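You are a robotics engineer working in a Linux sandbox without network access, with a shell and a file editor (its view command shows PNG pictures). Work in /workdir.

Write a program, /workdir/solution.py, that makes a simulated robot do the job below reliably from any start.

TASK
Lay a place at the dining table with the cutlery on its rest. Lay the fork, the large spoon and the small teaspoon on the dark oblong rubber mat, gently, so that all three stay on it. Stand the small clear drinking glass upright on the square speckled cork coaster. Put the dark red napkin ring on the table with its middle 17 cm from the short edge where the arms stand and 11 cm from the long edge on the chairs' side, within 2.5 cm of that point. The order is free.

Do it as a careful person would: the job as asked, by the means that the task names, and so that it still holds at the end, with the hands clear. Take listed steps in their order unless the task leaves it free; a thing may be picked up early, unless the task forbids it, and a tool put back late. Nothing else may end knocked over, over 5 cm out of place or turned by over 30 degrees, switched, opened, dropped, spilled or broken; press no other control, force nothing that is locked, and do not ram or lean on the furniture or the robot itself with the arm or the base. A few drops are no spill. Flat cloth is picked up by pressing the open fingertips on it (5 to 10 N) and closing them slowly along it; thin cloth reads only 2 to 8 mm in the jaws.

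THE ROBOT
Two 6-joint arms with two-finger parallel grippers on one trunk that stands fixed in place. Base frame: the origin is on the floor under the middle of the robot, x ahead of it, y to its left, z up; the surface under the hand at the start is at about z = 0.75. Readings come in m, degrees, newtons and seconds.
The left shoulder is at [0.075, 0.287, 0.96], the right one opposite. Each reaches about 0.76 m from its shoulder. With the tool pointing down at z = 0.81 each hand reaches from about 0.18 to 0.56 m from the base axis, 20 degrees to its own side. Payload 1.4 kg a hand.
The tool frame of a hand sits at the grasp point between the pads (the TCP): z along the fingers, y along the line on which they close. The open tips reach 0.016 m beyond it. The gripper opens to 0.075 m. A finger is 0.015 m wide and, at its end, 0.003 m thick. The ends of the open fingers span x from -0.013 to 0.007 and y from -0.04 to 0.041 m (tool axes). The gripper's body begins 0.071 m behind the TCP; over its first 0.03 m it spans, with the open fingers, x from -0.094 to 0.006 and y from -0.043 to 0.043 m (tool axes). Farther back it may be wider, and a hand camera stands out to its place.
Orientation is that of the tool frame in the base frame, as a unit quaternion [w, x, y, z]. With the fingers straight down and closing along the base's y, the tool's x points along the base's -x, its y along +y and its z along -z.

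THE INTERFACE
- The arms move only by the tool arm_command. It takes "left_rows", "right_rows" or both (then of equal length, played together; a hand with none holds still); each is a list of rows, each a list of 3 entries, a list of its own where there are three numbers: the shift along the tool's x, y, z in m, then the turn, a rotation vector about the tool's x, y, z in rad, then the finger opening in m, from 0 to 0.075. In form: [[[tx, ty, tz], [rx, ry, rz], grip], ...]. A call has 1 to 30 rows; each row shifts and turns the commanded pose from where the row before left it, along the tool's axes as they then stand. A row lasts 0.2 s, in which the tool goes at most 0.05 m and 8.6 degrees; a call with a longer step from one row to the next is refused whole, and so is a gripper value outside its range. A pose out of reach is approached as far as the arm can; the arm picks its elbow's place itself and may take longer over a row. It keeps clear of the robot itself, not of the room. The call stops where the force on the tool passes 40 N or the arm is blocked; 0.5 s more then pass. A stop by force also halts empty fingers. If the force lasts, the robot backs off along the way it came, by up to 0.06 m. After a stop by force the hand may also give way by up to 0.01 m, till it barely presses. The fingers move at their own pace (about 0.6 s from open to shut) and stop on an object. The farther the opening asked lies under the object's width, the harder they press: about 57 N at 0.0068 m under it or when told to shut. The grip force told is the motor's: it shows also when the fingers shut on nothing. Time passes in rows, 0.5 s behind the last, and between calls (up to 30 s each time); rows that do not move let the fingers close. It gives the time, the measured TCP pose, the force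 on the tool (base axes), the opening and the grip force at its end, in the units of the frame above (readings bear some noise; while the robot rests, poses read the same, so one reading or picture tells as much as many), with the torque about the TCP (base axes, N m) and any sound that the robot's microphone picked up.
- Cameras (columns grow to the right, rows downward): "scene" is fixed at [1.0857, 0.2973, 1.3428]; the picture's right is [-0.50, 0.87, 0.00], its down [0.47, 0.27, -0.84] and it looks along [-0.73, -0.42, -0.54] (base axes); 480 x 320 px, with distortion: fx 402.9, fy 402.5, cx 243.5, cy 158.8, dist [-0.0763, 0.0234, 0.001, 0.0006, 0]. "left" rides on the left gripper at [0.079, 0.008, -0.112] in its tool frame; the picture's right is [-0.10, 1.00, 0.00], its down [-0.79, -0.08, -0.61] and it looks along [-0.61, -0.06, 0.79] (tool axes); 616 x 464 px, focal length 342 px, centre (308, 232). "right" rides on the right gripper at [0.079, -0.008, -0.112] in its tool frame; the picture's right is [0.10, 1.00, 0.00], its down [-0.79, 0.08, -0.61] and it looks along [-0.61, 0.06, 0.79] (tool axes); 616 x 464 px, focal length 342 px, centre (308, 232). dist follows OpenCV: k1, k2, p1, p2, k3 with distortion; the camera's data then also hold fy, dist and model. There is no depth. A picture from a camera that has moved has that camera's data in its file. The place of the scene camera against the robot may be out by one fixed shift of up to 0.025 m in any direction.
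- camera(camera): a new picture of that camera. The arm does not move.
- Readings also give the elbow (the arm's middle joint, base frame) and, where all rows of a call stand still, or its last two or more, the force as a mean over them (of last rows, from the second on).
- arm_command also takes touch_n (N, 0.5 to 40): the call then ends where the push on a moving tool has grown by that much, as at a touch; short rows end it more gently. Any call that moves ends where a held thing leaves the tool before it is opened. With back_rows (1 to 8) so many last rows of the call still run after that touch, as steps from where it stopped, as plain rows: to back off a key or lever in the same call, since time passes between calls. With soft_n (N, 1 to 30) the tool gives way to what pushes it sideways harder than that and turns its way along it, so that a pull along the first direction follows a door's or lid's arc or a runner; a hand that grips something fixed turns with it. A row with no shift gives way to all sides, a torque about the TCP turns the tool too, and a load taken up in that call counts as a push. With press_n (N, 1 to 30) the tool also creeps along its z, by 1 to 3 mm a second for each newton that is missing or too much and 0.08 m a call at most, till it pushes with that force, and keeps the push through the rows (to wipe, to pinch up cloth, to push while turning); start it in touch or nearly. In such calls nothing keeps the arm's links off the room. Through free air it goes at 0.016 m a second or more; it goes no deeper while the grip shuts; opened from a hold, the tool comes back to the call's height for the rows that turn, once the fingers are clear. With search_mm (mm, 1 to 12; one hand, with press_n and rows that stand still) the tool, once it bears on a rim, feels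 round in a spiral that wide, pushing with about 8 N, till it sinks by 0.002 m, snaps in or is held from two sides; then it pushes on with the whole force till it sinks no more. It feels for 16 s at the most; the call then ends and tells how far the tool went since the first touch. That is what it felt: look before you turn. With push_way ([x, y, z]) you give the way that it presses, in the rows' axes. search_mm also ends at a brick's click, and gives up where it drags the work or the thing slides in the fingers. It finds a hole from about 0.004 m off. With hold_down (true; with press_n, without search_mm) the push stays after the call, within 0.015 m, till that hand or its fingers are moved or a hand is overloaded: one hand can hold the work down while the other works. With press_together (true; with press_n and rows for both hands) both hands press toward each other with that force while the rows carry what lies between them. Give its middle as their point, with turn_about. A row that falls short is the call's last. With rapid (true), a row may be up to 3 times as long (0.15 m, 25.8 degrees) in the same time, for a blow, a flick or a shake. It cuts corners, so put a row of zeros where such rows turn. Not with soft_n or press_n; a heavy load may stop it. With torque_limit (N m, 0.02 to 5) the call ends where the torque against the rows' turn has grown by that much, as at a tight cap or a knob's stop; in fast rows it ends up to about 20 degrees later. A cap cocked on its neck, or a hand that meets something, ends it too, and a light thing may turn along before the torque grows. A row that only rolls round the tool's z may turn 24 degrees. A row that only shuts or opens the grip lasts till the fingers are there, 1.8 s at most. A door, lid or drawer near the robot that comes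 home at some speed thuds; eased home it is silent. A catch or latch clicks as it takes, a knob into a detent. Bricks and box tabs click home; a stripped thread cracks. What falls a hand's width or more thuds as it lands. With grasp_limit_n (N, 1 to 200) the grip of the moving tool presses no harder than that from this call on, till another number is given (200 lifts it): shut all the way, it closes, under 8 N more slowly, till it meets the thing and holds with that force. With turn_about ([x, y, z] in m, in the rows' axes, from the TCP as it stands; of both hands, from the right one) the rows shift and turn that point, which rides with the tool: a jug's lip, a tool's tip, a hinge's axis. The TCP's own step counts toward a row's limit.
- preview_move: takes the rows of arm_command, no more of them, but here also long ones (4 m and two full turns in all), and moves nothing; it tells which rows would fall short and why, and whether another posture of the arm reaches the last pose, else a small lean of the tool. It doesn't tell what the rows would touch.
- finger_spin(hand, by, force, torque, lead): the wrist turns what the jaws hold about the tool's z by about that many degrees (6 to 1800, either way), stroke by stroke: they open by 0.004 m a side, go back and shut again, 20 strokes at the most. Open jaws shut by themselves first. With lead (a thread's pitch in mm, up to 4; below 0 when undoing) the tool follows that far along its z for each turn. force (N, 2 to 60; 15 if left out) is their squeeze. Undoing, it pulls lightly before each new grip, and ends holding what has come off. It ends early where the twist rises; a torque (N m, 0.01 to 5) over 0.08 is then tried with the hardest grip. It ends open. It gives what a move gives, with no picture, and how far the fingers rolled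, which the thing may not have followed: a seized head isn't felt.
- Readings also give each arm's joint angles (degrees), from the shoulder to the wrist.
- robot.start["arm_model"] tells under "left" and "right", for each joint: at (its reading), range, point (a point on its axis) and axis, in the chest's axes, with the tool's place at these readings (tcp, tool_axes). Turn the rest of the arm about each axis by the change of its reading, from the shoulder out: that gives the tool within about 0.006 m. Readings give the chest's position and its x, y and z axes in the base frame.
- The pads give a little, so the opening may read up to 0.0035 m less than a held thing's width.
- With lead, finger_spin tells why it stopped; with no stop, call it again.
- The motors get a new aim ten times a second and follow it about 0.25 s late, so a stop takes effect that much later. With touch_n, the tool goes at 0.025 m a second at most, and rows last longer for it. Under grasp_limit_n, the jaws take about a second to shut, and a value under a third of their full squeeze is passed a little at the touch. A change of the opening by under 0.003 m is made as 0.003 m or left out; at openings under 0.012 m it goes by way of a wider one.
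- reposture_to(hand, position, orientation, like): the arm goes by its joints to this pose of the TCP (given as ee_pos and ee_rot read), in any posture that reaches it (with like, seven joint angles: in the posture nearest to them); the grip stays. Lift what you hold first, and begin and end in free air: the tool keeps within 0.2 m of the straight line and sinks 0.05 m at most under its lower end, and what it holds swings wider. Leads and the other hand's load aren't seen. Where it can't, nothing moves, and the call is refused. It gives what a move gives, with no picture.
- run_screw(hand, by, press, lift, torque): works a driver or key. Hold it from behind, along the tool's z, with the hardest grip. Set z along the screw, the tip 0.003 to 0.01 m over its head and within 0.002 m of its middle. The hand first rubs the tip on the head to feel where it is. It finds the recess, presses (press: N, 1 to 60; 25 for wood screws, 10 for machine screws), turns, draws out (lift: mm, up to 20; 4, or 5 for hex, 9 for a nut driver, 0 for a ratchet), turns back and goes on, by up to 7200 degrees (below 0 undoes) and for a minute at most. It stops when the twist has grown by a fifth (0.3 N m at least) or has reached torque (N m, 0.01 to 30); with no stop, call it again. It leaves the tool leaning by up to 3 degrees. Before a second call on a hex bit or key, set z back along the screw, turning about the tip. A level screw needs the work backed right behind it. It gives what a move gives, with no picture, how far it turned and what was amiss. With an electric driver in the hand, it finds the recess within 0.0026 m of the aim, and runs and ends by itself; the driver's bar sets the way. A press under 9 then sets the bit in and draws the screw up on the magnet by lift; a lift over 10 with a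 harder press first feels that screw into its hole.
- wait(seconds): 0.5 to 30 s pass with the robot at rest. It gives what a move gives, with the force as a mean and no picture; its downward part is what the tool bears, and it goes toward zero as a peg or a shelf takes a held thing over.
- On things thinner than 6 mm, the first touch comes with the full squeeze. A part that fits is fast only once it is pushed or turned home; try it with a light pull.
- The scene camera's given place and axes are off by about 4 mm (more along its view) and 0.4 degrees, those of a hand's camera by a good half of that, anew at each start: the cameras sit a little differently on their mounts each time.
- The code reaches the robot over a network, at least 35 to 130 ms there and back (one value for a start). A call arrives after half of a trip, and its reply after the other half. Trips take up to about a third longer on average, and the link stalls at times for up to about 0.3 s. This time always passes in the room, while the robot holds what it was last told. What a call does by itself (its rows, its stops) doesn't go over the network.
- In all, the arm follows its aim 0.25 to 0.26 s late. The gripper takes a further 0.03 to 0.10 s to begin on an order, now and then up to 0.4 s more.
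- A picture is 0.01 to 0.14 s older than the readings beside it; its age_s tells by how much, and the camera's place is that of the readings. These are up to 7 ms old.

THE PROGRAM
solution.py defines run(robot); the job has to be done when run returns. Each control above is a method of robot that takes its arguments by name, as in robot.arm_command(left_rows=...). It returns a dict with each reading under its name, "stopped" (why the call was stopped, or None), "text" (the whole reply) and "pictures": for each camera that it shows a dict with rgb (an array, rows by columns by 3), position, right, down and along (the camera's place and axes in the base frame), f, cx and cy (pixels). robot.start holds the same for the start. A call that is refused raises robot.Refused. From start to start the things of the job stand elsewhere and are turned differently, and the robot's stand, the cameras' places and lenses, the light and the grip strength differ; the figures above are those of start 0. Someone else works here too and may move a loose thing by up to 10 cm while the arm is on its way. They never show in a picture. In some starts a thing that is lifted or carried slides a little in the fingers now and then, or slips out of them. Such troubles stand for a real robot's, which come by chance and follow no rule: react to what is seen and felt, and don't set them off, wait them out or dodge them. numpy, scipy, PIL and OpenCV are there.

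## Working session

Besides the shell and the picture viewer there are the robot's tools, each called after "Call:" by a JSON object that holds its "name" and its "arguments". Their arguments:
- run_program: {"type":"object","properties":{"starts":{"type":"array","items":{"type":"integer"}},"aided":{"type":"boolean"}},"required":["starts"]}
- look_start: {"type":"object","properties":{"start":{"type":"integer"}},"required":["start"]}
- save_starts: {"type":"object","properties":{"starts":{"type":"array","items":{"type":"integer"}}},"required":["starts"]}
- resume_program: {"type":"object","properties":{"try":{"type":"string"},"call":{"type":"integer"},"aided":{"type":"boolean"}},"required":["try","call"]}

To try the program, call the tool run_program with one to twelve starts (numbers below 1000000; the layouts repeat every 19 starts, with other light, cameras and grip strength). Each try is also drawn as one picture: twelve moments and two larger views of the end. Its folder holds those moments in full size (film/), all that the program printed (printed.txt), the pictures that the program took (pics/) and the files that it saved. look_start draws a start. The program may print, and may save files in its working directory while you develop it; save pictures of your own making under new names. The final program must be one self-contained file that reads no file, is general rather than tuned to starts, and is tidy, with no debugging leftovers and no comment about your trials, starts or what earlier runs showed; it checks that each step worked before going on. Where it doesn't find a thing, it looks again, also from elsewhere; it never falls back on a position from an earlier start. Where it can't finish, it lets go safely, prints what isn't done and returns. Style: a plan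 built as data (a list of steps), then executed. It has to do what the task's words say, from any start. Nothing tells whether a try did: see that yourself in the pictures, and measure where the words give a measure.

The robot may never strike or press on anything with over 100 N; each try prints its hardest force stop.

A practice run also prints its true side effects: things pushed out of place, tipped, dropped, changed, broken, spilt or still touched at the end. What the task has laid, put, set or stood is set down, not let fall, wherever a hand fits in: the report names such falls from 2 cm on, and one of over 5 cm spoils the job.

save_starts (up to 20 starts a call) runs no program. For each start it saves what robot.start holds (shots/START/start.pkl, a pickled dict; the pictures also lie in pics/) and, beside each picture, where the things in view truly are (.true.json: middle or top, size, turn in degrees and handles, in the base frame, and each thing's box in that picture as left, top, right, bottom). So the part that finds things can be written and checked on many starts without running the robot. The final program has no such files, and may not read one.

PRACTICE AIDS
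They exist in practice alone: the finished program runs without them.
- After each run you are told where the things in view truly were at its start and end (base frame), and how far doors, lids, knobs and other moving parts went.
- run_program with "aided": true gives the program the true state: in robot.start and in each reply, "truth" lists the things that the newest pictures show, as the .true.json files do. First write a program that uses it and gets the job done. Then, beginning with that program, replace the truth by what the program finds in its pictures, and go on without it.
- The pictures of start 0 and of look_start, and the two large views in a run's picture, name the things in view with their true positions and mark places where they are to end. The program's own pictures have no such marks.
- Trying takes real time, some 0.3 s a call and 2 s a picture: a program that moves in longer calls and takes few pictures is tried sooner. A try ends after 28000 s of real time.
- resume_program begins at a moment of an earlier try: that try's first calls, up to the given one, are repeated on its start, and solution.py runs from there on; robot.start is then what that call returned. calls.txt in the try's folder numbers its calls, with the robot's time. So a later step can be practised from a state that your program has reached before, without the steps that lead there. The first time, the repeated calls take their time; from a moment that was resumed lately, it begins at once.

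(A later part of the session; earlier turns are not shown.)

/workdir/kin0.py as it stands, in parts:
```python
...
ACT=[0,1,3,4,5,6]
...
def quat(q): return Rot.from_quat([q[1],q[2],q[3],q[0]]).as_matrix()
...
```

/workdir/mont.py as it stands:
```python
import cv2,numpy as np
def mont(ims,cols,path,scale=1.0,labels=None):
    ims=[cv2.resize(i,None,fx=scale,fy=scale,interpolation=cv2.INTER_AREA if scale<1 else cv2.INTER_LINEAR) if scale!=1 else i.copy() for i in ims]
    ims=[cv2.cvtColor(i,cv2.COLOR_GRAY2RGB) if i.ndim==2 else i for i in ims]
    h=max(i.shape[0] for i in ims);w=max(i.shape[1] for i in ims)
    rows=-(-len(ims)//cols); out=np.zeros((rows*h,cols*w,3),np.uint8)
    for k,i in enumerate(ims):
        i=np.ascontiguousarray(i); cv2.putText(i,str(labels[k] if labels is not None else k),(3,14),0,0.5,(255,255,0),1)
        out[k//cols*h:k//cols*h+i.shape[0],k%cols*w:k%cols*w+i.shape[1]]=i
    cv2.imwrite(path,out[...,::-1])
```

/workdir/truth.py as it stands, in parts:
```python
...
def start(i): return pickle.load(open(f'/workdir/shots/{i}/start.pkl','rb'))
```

View /workdir/v/a.png

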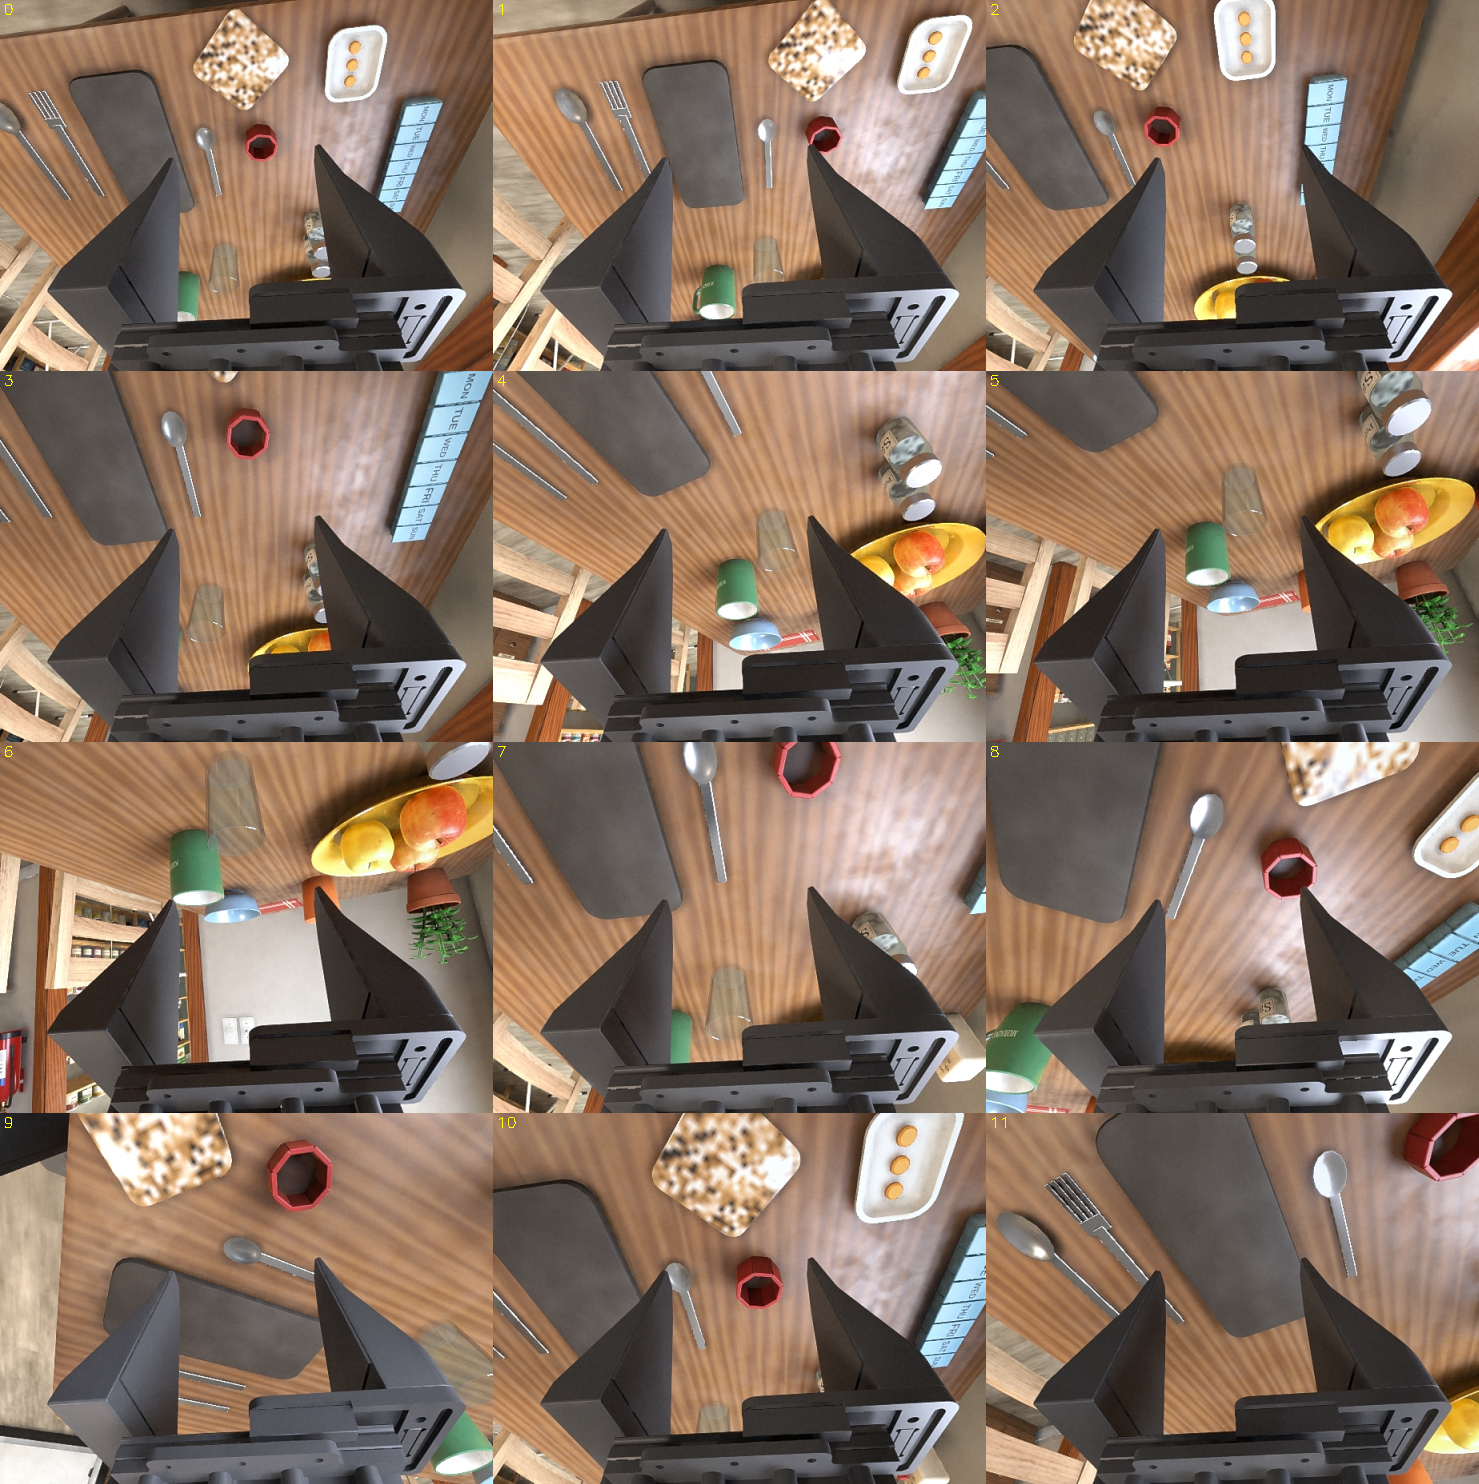

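```bash
cd /workdir; cat > fitbox.py <<'E'
import pickle,numpy as np,sys
from kin0 import *
from scipy.optimize import least_squares
np.set_printoptions(precision=2,suppress=True,linewidth=170)
def rrect(a,b,r):
    t=np.linspace(0,np.pi/2,7);P=[]
    for k,(sx,sy) in enumerate([(1,1),(-1,1),(-1,-1),(1,-1)]):
        P.append(np.c_[sx*(a/2-r)+r*np.cos(t+k*np.pi/2),sy*(b/2-r)+r*np.sin(t+k*np.pi/2)])
    return np.vstack(P)
def ext(P,z0,z1): return np.vstack([np.c_[P,np.full(len(P),z0)],np.c_[P,np.full(len(P),z1)]])
def circ(r,n=24,ph=0): t=np.arange(n)*2*np.pi/n+ph; return np.c_[r*np.cos(t),r*np.sin(t)]
def model(t):
    n=t['name']
    if n=='drip mat': M=ext(rrect(.11,.25,.02),.755,.762)
    elif n=='coaster': M=ext(rrect(.09,.09,.01),.75,.756)
    elif n=='vitamin tablet': M=ext(circ(.007),.755,.759)
    elif n=='napkin ring': M=ext(circ(.0235,8,np.pi/8),.75,.78)
    elif n=='table fork': M=ext(np.array([[.0925,.012],[.0925,-.012],[-.0925,.005],[-.0925,-.005],[.03,.012],[.03,-.012]]),.75,.754)
    elif n=='table spoon': M=np.vstack([ext(np.array([[-.0925,.005],[-.0925,-.005]]),.75,.754),ext(circ(1)*[.03,.018]+[.0625,0],.7535,.7535)])
    elif n=='teaspoon': M=np.vstack([ext(np.array([[-.0675,.004],[-.0675,-.004]]),.75,.753),ext(circ(1)*[.021,.013]+[.0465,0],.7525,.7525)])
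    else: return None
    a=np.radians(t['yaw']);c,s=np.cos(a),np.sin(a)
    M=M.copy();M[:,:2]=M[:,:2]@np.array([[c,s],[-s,c]])+t['centre'][:2]
    return M
def fit(pic,things):
    R0=Rot.from_matrix(np.array([pic['right'],pic['down'],pic['along']]).T).as_matrix();p0=np.array(pic['position'])
    obs=[(model(t),np.array(t['box'],float)) for t in things if 'box' in t and model(t) is not None]
    obs=[(M,b) for M,b in obs if b[0]>1 and b[1]>1 and b[2]<614 and b[3]<462]
    if len(obs)<3: return None
    def res(x):
        R=Rot.from_rotvec(x[:3]).as_matrix()@R0;p=p0+x[3:];o=[]
        for M,b in obs:
            c=(M-p)@R;u=c[:,:2]/c[:,2:]*pic['f']+[pic['cx'],pic['cy']]
            o.append(np.r_[u.min(0),u.max(0)]-b-[0,0,1,1])
        return np.r_[np.concatenate(o),x[3:]/0.05]
    x=np.zeros(6)
    for sc in (20,5,1.5,0.8): r=least_squares(res,x,loss='cauchy',f_scale=sc,x_scale=[1,1,1,.3,.3,.3]);x=r.x
    e=np.abs(res(x)[:-3])
    return Rot.from_rotvec(x[:3]).as_matrix(),x,R0,p0,(e<1.5).sum(),len(e),np.median(e)
if __name__=='__main__':
  for run in sys.argv[1:]:
    d=pickle.load(open(f'runs/{run}/survey.pkl','rb'))
    for k,e in enumerate(d['log']):
        T=e['truth'];T=T['things'] if isinstance(T,dict) and 'things' in T else T
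        f=fit(e['pic'],T)
        if f is None or f[4]<11: continue
        dR,x,R0,p0,n,N,med=f;s=e['side']
        tcp=np.array(e['read'][s+'_ee_pos']);Rt=quat(e['read'][s+'_ee_rot'])
        dt=p0+x[3:]+dR@(tcp-p0)-tcp
        print(k,s,np.array(e['read'][s+'_joint angles'])[ACT].round(),'rot',np.degrees(x[:3]),'tool',np.degrees(Rt.T@x[:3]),'dTCP',dt*1000,n,N,round(med,2))
E
python3 -c "
import pickle
d=pickle.load(open('runs/003_start0/survey.pkl','rb')); print(str(d['log'][3]['truth'])[:400])"; python3 fitbox.py 003_start0 003_start6
```

```text
[{'name': 'table fork', 'centre': [0.4, -0.12, 0.752], 'size': [0.185, 0.024, 0.004], 'yaw': -180.0, 'tilt': 0, 'foot_top_z': [0.75, 0.754]}, {'name': 'drip mat', 'centre': [0.42, -0.02, 0.756], 'size': [0.11, 0.25, 0.012], 'yaw': 90.0, 'tilt': 0, 'foot_top_z': [0.75, 0.762]}, {'name': 'table spoon', 'centre': [0.4, -0.18, 0.753], 'size': [0.185, 0.036, 0.007], 'yaw': 180.0, 'tilt': 0, 'foot_top_z
```

```bash
cd /workdir; python3 -c "
from fitbox import *; from truth import *
for s in ('left','right'):
  for i in range(20):
    st=start(i); T=json.load(open(f'shots/{i}/pics/000_{s}.true.json'))['things']
    f=fit(st['pictures'][s],T)
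    if f is None: continue
    dR,x,R0,p0,n,N,med=f
    tcp=np.array(st[s+'_ee_pos']);Rt=quat(st[s+'_ee_rot'])
    dt=p0+x[3:]+dR@(tcp-p0)-tcp
    print(i,s,np.array(st[s+'_joint angles'])[ACT].round(),'rot',np.degrees(x[:3]).round(1),'dTCP',(dt*1000).round(1),n,N,round(med,2))
"
```

```text
0 left [41. 12. 88. 80. 90. 41.] rot [ 0.6 -3.2 -0.7] dTCP [ 0.9 -4.9 -2.6] 31 36 0.46
1 left [43. 15. 84. 80. 90. 43.] rot [ 0.6 -0.3 -3.1] dTCP [-4.   5.  -0.2] 33 36 0.41
2 left [30. 13. 91. 76. 90. 30.] rot [-0.7 -1.8 -0.9] dTCP [-2.1 -2.   2.3] 31 32 0.29
3 left [30. 14. 94. 73. 90. 30.] rot [-2.2 -3.1  4.5] dTCP [-3.5 -8.1 -2.7] 31 32 0.42
4 left [24. 26. 82. 72. 90. 24.] rot [-0.3 -1.8 -0.1] dTCP [-3.2 -2.3  0.2] 10 12 0.22
5 left [29. 11. 87. 81. 90. 28.] rot [ 0.1  0.2 -0.6] dTCP [ 0.8 -0.8 -1.2] 26 28 0.33
6 left [18. 16. 96. 68. 90. 18.] rot [ 1.5 -1.3 -3.8] dTCP [3.2 3.5 1.7] 18 20 0.27
7 left [41. 10. 89. 80. 90. 41.] rot [2.6 2.5 0.5] dTCP [7.7 9.5 0.6] 30 32 0.4
8 left [30. 14. 87. 78. 90. 30.] rot [0.6 0.5 1.2] dTCP [-0.3  4.5 -1.4] 19 20 0.53
9 left [28. 11. 97. 73. 90. 28.] rot [-2.2 -1.3 -0.2] dTCP [-1.9 -6.1 -1.8] 27 32 0.29
10 left [ 6. 18. 87. 74. 90.  6.] rot [-2.6  5.7  2.1] dTCP [ 2.8 11.8 -4.5] 15 16 0.3
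11 left [22. 22. 88. 70. 90. 22.] rot [ 3.2 -1.9 -0.3] dTCP [ 1.3 -7.5 -3.7] 16 16 0.28
13 left [19. 18. 94. 68. 90. 19.] rot [-1.8  2.3 -0.5] dTCP [1.2 6.2 2.5] 17 20 0.42
15 left [23. 24. 85. 71. 90. 23.] rot [-3.5 -2.5 -1.1] dTCP [-0.4  0.7 -6.5] 23 24 0.29
16 left [27.  8. 89. 83. 90. 27.] rot [ 0.1  1.4 -3.8] dTCP [-0.7  8.   4.9] 31 32 0.3
17 left [27.  8. 90. 82. 90. 26.] rot [ 0.4  0.6 -1.9] dTCP [ 0.9  2.9 -2.7] 30 32 0.42
18 left [29. 12. 85. 82. 90. 29.] rot [ 0.5 -0.8 -2.2] dTCP [ 0.8 -0.6 -0.5] 27 28 0.31
19 left [32. 17. 85. 78. 90. 32.] rot [ 1.1 -3.3 -0.5] dTCP [ 0.1 -4.1 -2.5] 27 28 0.28
0 right [28. 10. 91. 78. 90. 28.] rot [ 0.3  1.  -6. ] dTCP [ 0.1 -3.2 -0.1] 18 20 0.22
1 right [13.  9. 92. 78. 90. 14.] rot [-1.   2.3  3.6] dTCP [-0.7 -1.5 -8.5] 17 20 0.17
2 right [30. 14. 92. 74. 90. 30.] rot [-2.1 -0.2  1.5] dTCP [ 4.7 -2.2  2.5] 14 16 0.26
3 right [20. 20. 91. 69. 90. 20.] rot [ 0.3 -3.  -1.3] dTCP [ 0.3  3.  -2.6] 17 20 0.19
4 right [23. 24. 86. 70. 90. 23.] rot [-0.1  3.2  4.8] dTCP [ 4.9 -5.4  1.3] 14 16 0.3
5 right [29. 12. 85. 83. 90. 29.] rot [ 1.5 -1.5 -3.1] dTCP [-0.9  3.6  2.7] 19 20 0.36
6 right [37. 27. 81. 72. 90. 37.] rot [-3.4  2.8 -0.3] dTCP [  2.  -10.    1.3] 14 16 0.16
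7 right [23.  3. 93. 84. 90. 23.] rot [-0.4  0.4  1.1] dTCP [ 0.2 -3.9 -5.9] 17 20 0.33
9 right [35. 22. 87. 70. 90. 35.] rot [-1.2 -2.8  1.3] dTCP [-1.3  3.5 -3. ] 14 16 0.33
10 right [42. 13. 86. 80. 90. 42.] rot [-2.9  0.3 -0.4] dTCP [ 7.  -4.4 -6.5] 17 20 0.49
12 right [27.  9. 91. 80. 90. 27.] rot [-1.4  0.7 -2.3] dTCP [ 4.4 -3.7  1.1] 19 20 0.4
14 right [45. 18. 84. 77. 90. 44.] rot [-1.7  4.  -3.5] dTCP [ 4.7 -4.5  1.2] 15 16 0.23
15 right [33. 19. 81. 80. 90. 33.] rot [ 0.5 -1.7 -3.9] dTCP [-2.5  6.5 -2.7] 21 24 0.41
16 right [32. 18. 93. 69. 90. 32.] rot [-0.3 -5.7 -0.3] dTCP [-2.5  4.6 -6.4] 16 20 0.36
17 right [36. 25. 83. 71. 90. 36.] rot [-2.2  0.8  2.7] dTCP [ 2.7 -1.4  1.3] 12 16 0.46
18 right [24. 24. 84. 71. 90. 23.] rot [-0.9  3.6 -1.2] dTCP [ 4.5 -6.   3.3] 14 16 0.31
19 right [22. 23. 87. 70. 90. 22.] rot [-0.1  0.3 -5.6] dTCP [-1.9 -0.7 -2. ] 12 12 0.28
```

```bash
cd /workdir; cat > t1.py <<'E'
from fitbox import *; from truth import *; from mont import *
def rect(pic,R,p,x0,x1,y0,y1,z,res):
    X,Y=np.meshgrid(np.arange(x0,x1,res),np.arange(y1,y0,-res))
    c=(np.dstack([X,Y,np.full_like(X,z)])-p)@R
    u=(c[...,:2]/c[...,2:]*pic['f']+[pic['cx']-.5,pic['cy']-.5]).astype(np.float32)
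    return cv2.remap(pic['rgb'],u[...,0],u[...,1],cv2.INTER_CUBIC)
ims=[]
for i,s,box,z in ((4,'right',(0.28,0.56,-0.22,0.06),.754),(3,'left',(0.24,0.60,-0.1,0.22),.756)):
    st=start(i); T=json.load(open(f'shots/{i}/pics/000_{s}.true.json'))['things'];pic=st['pictures'][s]
    dR,x,R0,p0,*_=fit(pic,T)
    res=0.0004
    im=rect(pic,dR@R0,p0+x[3:],*box,z,res)
    for X in np.arange(0.25,0.6,0.05):
        for Y in np.arange(-0.2,0.25,0.05): cv2.circle(im,(int((X-box[0])/res),int((box[3]-Y)/res)),1,(0,255,0),-1)
    ims.append(im)
mont(ims,2,'v/a.png')
E
python3 t1.py
```

```text
(no output)
```

View /workdir/v/a.png

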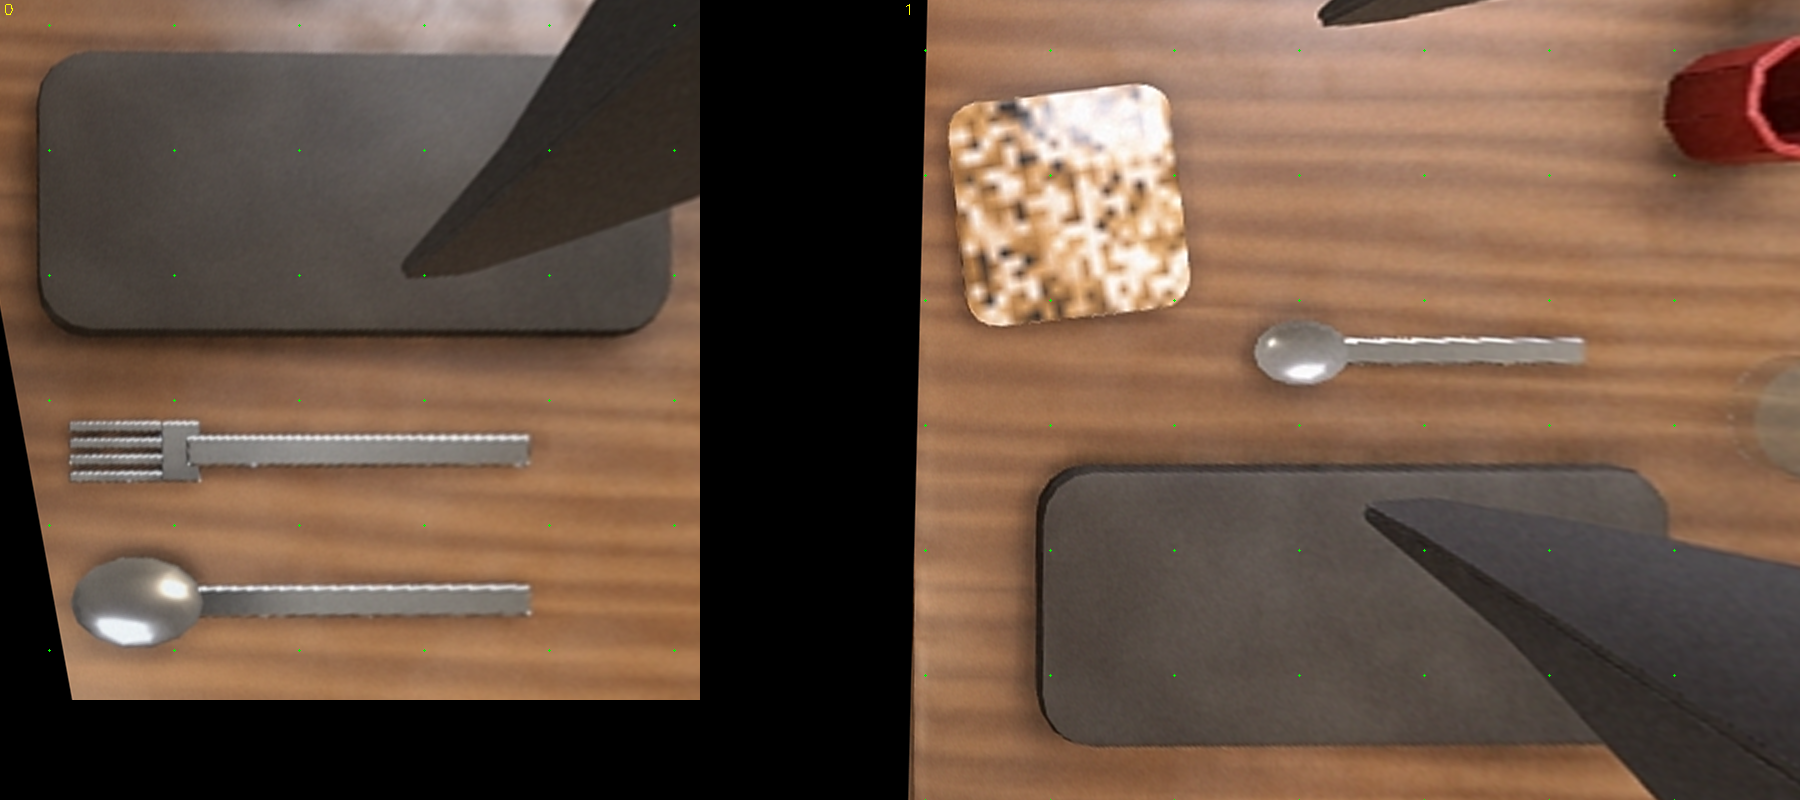

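```bash
cd /workdir; cat > t2.py <<'E'
from fitbox import *; from mont import *
import scipy.ndimage as ndi
def poly(P,step=0.004):
    P=np.array(P,float);Q=np.roll(P,-1,0);o=[];n=[]
    a=np.sum(P[:,0]*Q[:,1]-P[:,1]*Q[:,0])
    L=np.linalg.norm(Q-P,axis=1);c=np.r_[0,np.cumsum(L)]
    s=np.arange(step/2,c[-1],step);k=np.searchsorted(c,s)-1
    d=(Q-P)[k]/L[k,None]
    return P[k]+d*(s-c[k])[:,None],np.c_[d[:,1],-d[:,0]]*np.sign(a)
def spoon(L,w,a,b):
    t=np.linspace(-np.pi+np.arcsin(w/2/b),np.pi-np.arcsin(w/2/b),24)
    return np.vstack([[[-L/2,w/2],[-L/2,-w/2]],np.c_[L/2-a+a*np.cos(t),b*np.sin(t)]])
SH={'drip mat':(rrect(.11,.25,.02),.75,.762),'coaster':(rrect(.09,.09,.012),.75,.756),'table spoon':(spoon(.185,.012,.026,.018),.7525,.7535),
 'teaspoon':(spoon(.135,.010,.019,.013),.752,.7525),'table fork':([[-.0925,.006],[-.0925,-.006],[.04,-.006],[.04,-.012],[.0925,-.012],[.0925,.012],[.04,.012],[.04,.006]],.751,.754),
 'vitamin tablet':(circ(.007),.755,.760)}
def outline(T):
    P=[];N=[];Z=[]
    for t in T:
        if t['name'] not in SH: continue
        sh,z0,z1=SH[t['name']];p,n=poly(sh);a=np.radians(t['yaw']);c,s=np.cos(a),np.sin(a);M=np.array([[c,s],[-s,c]])
        P.append(p@M+t['centre'][:2]);N.append(n@M);Z.append(np.tile([z0,z1],(len(p),1)))
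    return np.vstack(P),np.vstack(N),np.vstack(Z)
MASK={'left':[(0,463),(110,440),(55,370),(60,345),(212,183),(232,190),(235,395),(300,390),(300,345),(392,340),(388,172),(410,172),(560,295),(595,365),(590,410),(520,463)],}
MASK['right']=[(615-x+d,y) for (x,y),d in zip(MASK['left'],[0]*20)]
def edgefit(pic,T,side,x0=None):
    R0=Rot.from_matrix(np.array([pic['right'],pic['down'],pic['along']]).T).as_matrix();p0=np.array(pic['position'])
    m=np.zeros((464,616),np.uint8);cv2.fillPoly(m,[np.array(MASK[side])],1)
    lab=cv2.cvtColor(pic['rgb'].astype(np.float32)/255,cv2.COLOR_RGB2Lab)*np.float32([1,2,2])
    P,N,Z=outline(T);z=np.where(((p0[:2]-P)*N).sum(1)>0,Z[:,0],Z[:,1]);P=np.c_[P,z];Tn=np.c_[-N[:,1],N[:,0],0*z]
    def proj(x,P):
        c=(P-p0-x[3:])@(Rot.from_rotvec(x[:3]).as_matrix()@R0);return c[:,:2]/np.maximum(c[:,2:],1e-3)*pic['f']+[pic['cx']-.5,pic['cy']-.5]
    def vis(u):
        ok=(u[:,0]>4)&(u[:,0]<611)&(u[:,1]>4)&(u[:,1]<459);ok[ok]=m[u[ok,1].astype(int),u[ok,0].astype(int)]==0;return ok
    tcp=p0+R0@np.array([0,-0.006,0.137])
    if x0 is None:
        g=cv2.GaussianBlur(lab,(0,0),3);G=np.sqrt((cv2.Sobel(g,-1,1,0)**2+cv2.Sobel(g,-1,0,1)**2).sum(2));G=np.minimum(G,np.percentile(G,95));G-=G.mean()
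        best=-1e9
        for r in np.stack(np.meshgrid(*[np.radians(np.arange(-7.5,7.6,1.25))]*3),-1).reshape(-1,3):
            x=np.r_[r,tcp+Rot.from_rotvec(r).apply(p0-tcp)-p0];u=proj(x,P);u=u[vis(u)].astype(int);s=G[u[:,1],u[:,0]].sum()
            if s>best: best,x0=s,x
    x=x0;g=cv2.GaussianBlur(lab,(0,0),0.8)
    for L in (12,8,5,3,3):
        u=proj(x,P);t=proj(x,P+Tn*1e-3)-u;ok=vis(u);u=u[ok];t=t[ok]/np.linalg.norm(t[ok],axis=1)[:,None];n=np.c_[t[:,1],-t[:,0]]
        s=np.arange(-L-.5,L+.6,.25);U=(u[:,None]+n[:,None]*s[None,:,None]).astype(np.float32)
        pr=cv2.remap(g,U[...,0],U[...,1],cv2.INTER_LINEAR,borderMode=cv2.BORDER_REPLICATE);d=np.linalg.norm(pr[:,4:]-pr[:,:-4],axis=2);k=(d*np.exp(-.5*(s[2:-2]/L)**2)).argmax(1);e=u+n*s[2:-2][k][:,None]
        f=lambda x:np.r_[((proj(x,P[ok])-e)*n).sum(1),x[3:]/0.03]
        r=least_squares(f,x,loss='cauchy',f_scale=max(.6,L/5),x_scale=[1,1,1,.3,.3,.3]);x=r.x
    cov=np.linalg.inv(r.jac.T@r.jac)
    im=pic['rgb'].copy()
    for a in proj(x,P[ok]): cv2.circle(im,tuple(np.round(a).astype(int)),1,(0,255,0),-1)
    return x,R0,p0,np.median(np.abs(r.fun)),ok.sum(),np.degrees(np.sqrt(np.trace(cov[:3,:3]))),im
if __name__=='__main__':
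  for run in sys.argv[1:]:
    d=pickle.load(open(f'runs/{run}/survey.pkl','rb'));ims=[];out=[]
    T={(t['name'],tuple(t['centre'])):t for e in d['log'] for t in e['truth'] if 'centre' in t}.values();x0={}
    for k,e in enumerate(d['log']):
        s=e['side'];tcp=np.array(e['read'][s+'_ee_pos']);Rt=quat(e['read'][s+'_ee_rot']);xi=None
        if s in x0:
            r=Rt@x0[s];p0=e['pic']['position'];xi=np.r_[r,tcp+Rot.from_rotvec(r).apply(p0-tcp)-p0]
        try: x,R0,p0,med,n,sd,im=edgefit(e['pic'],T,s,xi)
        except Exception as ex: continue
        x0.setdefault(s,Rt.T@x[:3]);ims.append(im)
        dt=p0+x[3:]+Rot.from_rotvec(x[:3]).apply(tcp-p0)-tcp
        if sd<0.5 and med<0.6:
            print(k,s[0],np.array(e['read'][s+'_joint angles'])[ACT].round(),'tool',np.degrees(Rt.T@x[:3]).round(1),'dTCP',(dt*1000).round(1),n,round(med,2),round(sd,2))
            out.append((s,e['read'],x,p0,sd))
    mont(ims[:6],3,'v/a.png',0.8);pickle.dump(out,open(f'runs/{run}/fit.pkl','wb'))
E
python3 t2.py 003_start0 003_start6
```

```text
0 l [30.  7. 93. 80. 90. 30.] tool [-1.4 -3.5  0.9] dTCP [-1.6 -3.9 -0.9] 504 0.49 0.27
1 l [43. 20. 76. 84. 90. 43.] tool [-1.3 -4.8  0.6] dTCP [-5.4 -8.7 -4.2] 511 0.47 0.21
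2 l [ 9. 10. 89. 81. 91.  9.] tool [-2.  -4.2  0.8] dTCP [-6.6  0.7 -4.2] 309 0.49 0.31
8 l [25. 36. 81. 63. 90. 55.] tool [ 0.7 -3.8  0.8] dTCP [-1.5 -1.2 -2.3] 207 0.53 0.5
9 l [ 32.  33.  86.  62.  90. -27.] tool [-4.4 -0.6  0.3] dTCP [-1.1 -2.5  1.1] 297 0.52 0.29
10 l [ 26.  21. 104.  56.  90.  25.] tool [-1.4 -2.8  1.1] dTCP [-0.1 -2.4 -1. ] 296 0.55 0.28
11 l [41. 51. 54. 75. 90. 22.] tool [-2.9 -4.   0.3] dTCP [-2.9 -5.6 -4.3] 336 0.56 0.27
12 l [48. 49. 54. 58. 91.  3.] tool [-4.7 -2.   0.7] dTCP [-3.4 -9.4 -2.8] 259 0.36 0.47
15 l [30.  7. 93. 80. 90. 29.] tool [-1.3 -3.6  0.9] dTCP [-1.7 -4.3 -1. ] 511 0.49 0.3
16 r [29.  7. 93. 80. 90. 29.] tool [ 0.2 -0.4  6.4] dTCP [-5.2 -0.3 -1.9] 463 0.26 0.28
17 r [44. 21. 75. 84. 90. 43.] tool [0.1 0.2 6.1] dTCP [-3.4 -4.6 -0.7] 432 0.45 0.3
18 r [ 9. 10. 89. 81. 90.  9.] tool [-1.7  1.1  5.9] dTCP [ 0.5 -4.5  3.3] 412 0.46 0.38
19 r [21. 31. 67. 81. 90. 21.] tool [-0.4 -0.1  6.3] dTCP [-2.9 -3.   1. ] 345 0.35 0.46
23 r [24. 51. 48. 80. 90. 24.] tool [0.1 0.2 6.2] dTCP [-0.1 -4.4  0.9] 258 0.31 0.49
24 r [25. 36. 81. 64. 90. 55.] tool [-0.2  1.9  6.2] dTCP [ 2.9 -7.9  3. ] 283 0.24 0.29
25 r [ 32.  33.  86.  62.  90. -27.] tool [-0.9  0.1  6.2] dTCP [-3.4 -5.9  1.1] 380 0.6 0.23
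26 r [ 26.  20. 104.  56.  90.  26.] tool [-1.2  1.3  5.8] dTCP [-0.3 -4.8  1.6] 373 0.28 0.3
27 r [41. 51. 53. 76. 90. 21.] tool [0.1 1.  6.1] dTCP [ 3.  -6.3 -1.4] 356 0.53 0.23
31 r [30.  7. 93. 80. 90. 29.] tool [ 0.3 -0.4  6.1] dTCP [-6.1  0.7 -2.1] 459 0.26 0.29
0 l [29.  8. 93. 80. 90. 29.] tool [-2.3 -2.7  3.5] dTCP [-1.1 -0.1  0.7] 489 0.47 0.22
1 l [43. 20. 76. 84. 90. 43.] tool [-1.9 -3.6  3.6] dTCP [-3.  -2.  -1.9] 497 0.43 0.21
2 l [ 9. 11. 88. 81. 90.  9.] tool [-2.2 -1.4  3.9] dTCP [1.1 2.1 1.6] 409 0.55 0.35
3 l [21. 32. 66. 82. 90. 21.] tool [-1.7 -2.   3.6] dTCP [ 2.2  3.1 -0.7] 331 0.48 0.32
7 l [24. 50. 50. 79. 90. 24.] tool [-2.  -3.1  3.5] dTCP [ 0.1  1.3 -0.3] 241 0.51 0.3
9 l [ 32.  33.  85.  62.  90. -27.] tool [-3.9  1.   3.4] dTCP [5.  1.1 8.2] 225 0.42 0.39
10 l [ 26.  21. 104.  56.  90.  25.] tool [-1.6 -1.7  4.3] dTCP [ 2.8  2.4 -0.7] 391 0.58 0.21
11 l [41. 51. 54. 75. 90. 21.] tool [-4.4 -1.3  3.7] dTCP [ 3.7 -5.1  1.8] 280 0.3 0.35
13 l [ 21.  10. 101.  69.  90.  81.] tool [ 0.3 -1.3  3.8] dTCP [1.5 1.7 2.6] 246 0.29 0.39
15 l [30.  7. 93. 80. 90. 29.] tool [-2.2 -2.9  3.8] dTCP [-2.6 -1.   0.5] 501 0.48 0.22
16 r [30.  6. 93. 80. 90. 29.] tool [1.8 2.6 0.2] dTCP [ -1.7 -14.5   1.5] 343 0.26 0.41
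18 r [ 8. 11. 89. 81. 90.  8.] tool [0.1 3.4 0.2] dTCP [-4.  -9.1 -3. ] 281 0.47 0.46
26 r [ 26.  21. 104.  56.  90.  25.] tool [ 2.2  3.  -0. ] dTCP [-2.2 -8.9  3.4] 222 0.25 0.34
31 r [30.  7. 93. 80. 90. 30.] tool [1.9 2.6 0. ] dTCP [ -2.8 -13.6   0.8] 340 0.27 0.41
```

```bash
cd /workdir; cat > t3.py <<'E'
import t2
from t2 import *
# residual statistics per thing and facing direction
d=pickle.load(open('runs/003_start0/survey.pkl','rb'))
T={(t['name'],tuple(t['centre'])):t for e in d['log'] for t in e['truth'] if 'centre' in t}.values()
ims=[]
for k,box in ((10,(0,40,308,250)),(25,(60,0,368,210)),(0,(0,0,308,210)),(27,(100,0,408,210))):
    e=d['log'][k];x,R0,p0,med,n,sd,im=edgefit(e['pic'],T,e['side'])
    pic=e['pic'];P,N,Z=outline(T);im=cv2.resize(pic['rgb'][box[1]:box[3],box[0]:box[2]],None,fx=3,fy=3,interpolation=cv2.INTER_CUBIC)
    for j,col in ((0,(0,255,0)),(1,(0,255,255))):
        c=(np.c_[P,Z[:,j]]-p0-x[3:])@(Rot.from_rotvec(x[:3]).as_matrix()@R0);u=(c[:,:2]/c[:,2:]*pic['f']+[pic['cx'],pic['cy']]-box[:2])*3-.5
        for a in u: cv2.circle(im,tuple(np.round(a).astype(int)),1,col,-1)
    ims.append(im)
mont(ims,2,'v/a.png')
E
python3 t3.py
```

```text
(no output)
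```

View /workdir/v/a.png

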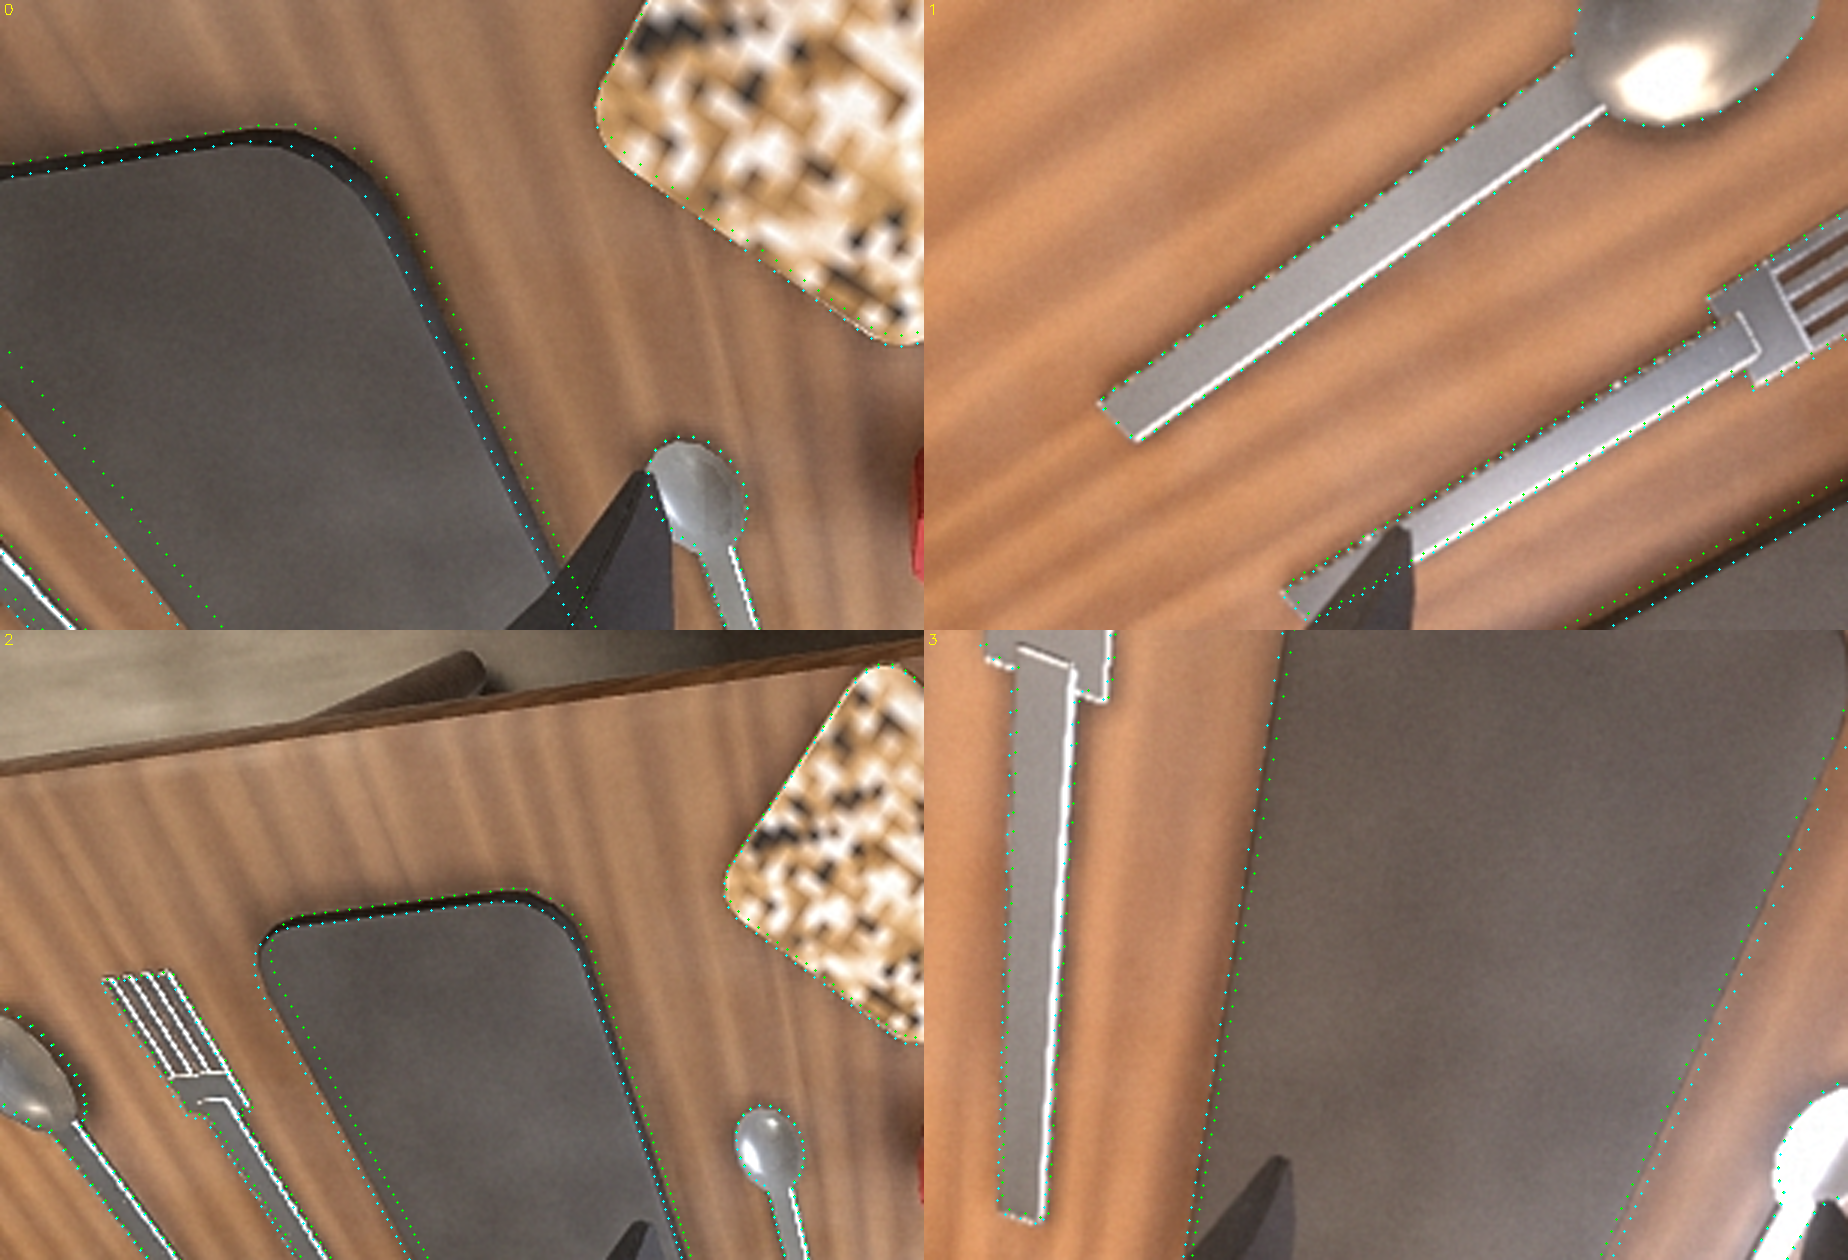

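```bash
cd /workdir; cat > t4.py <<'E'
from mont import *; import pickle; from truth import *
d=pickle.load(open('runs/003_start0/survey.pkl','rb'))
ps=[d['log'][4]['pic'],start(2)['pictures']['left'],start(3)['pictures']['right'],start(4)['pictures']['left']]
ims=[]
for p in ps:
    f=np.log(cv2.GaussianBlur(p['rgb'].astype(np.float32),(0,0),0.8)+8)
    a=f[...,0]-f[...,2];b=f[...,0]-f[...,1]
    ims+=[p['rgb'],np.clip((a+.15)*230,0,255).astype(np.uint8),np.clip((b+.08)*450,0,255).astype(np.uint8)]
mont(ims,3,'v/a.png',0.8)
E
python3 t4.py
```

```text
(no output)
```

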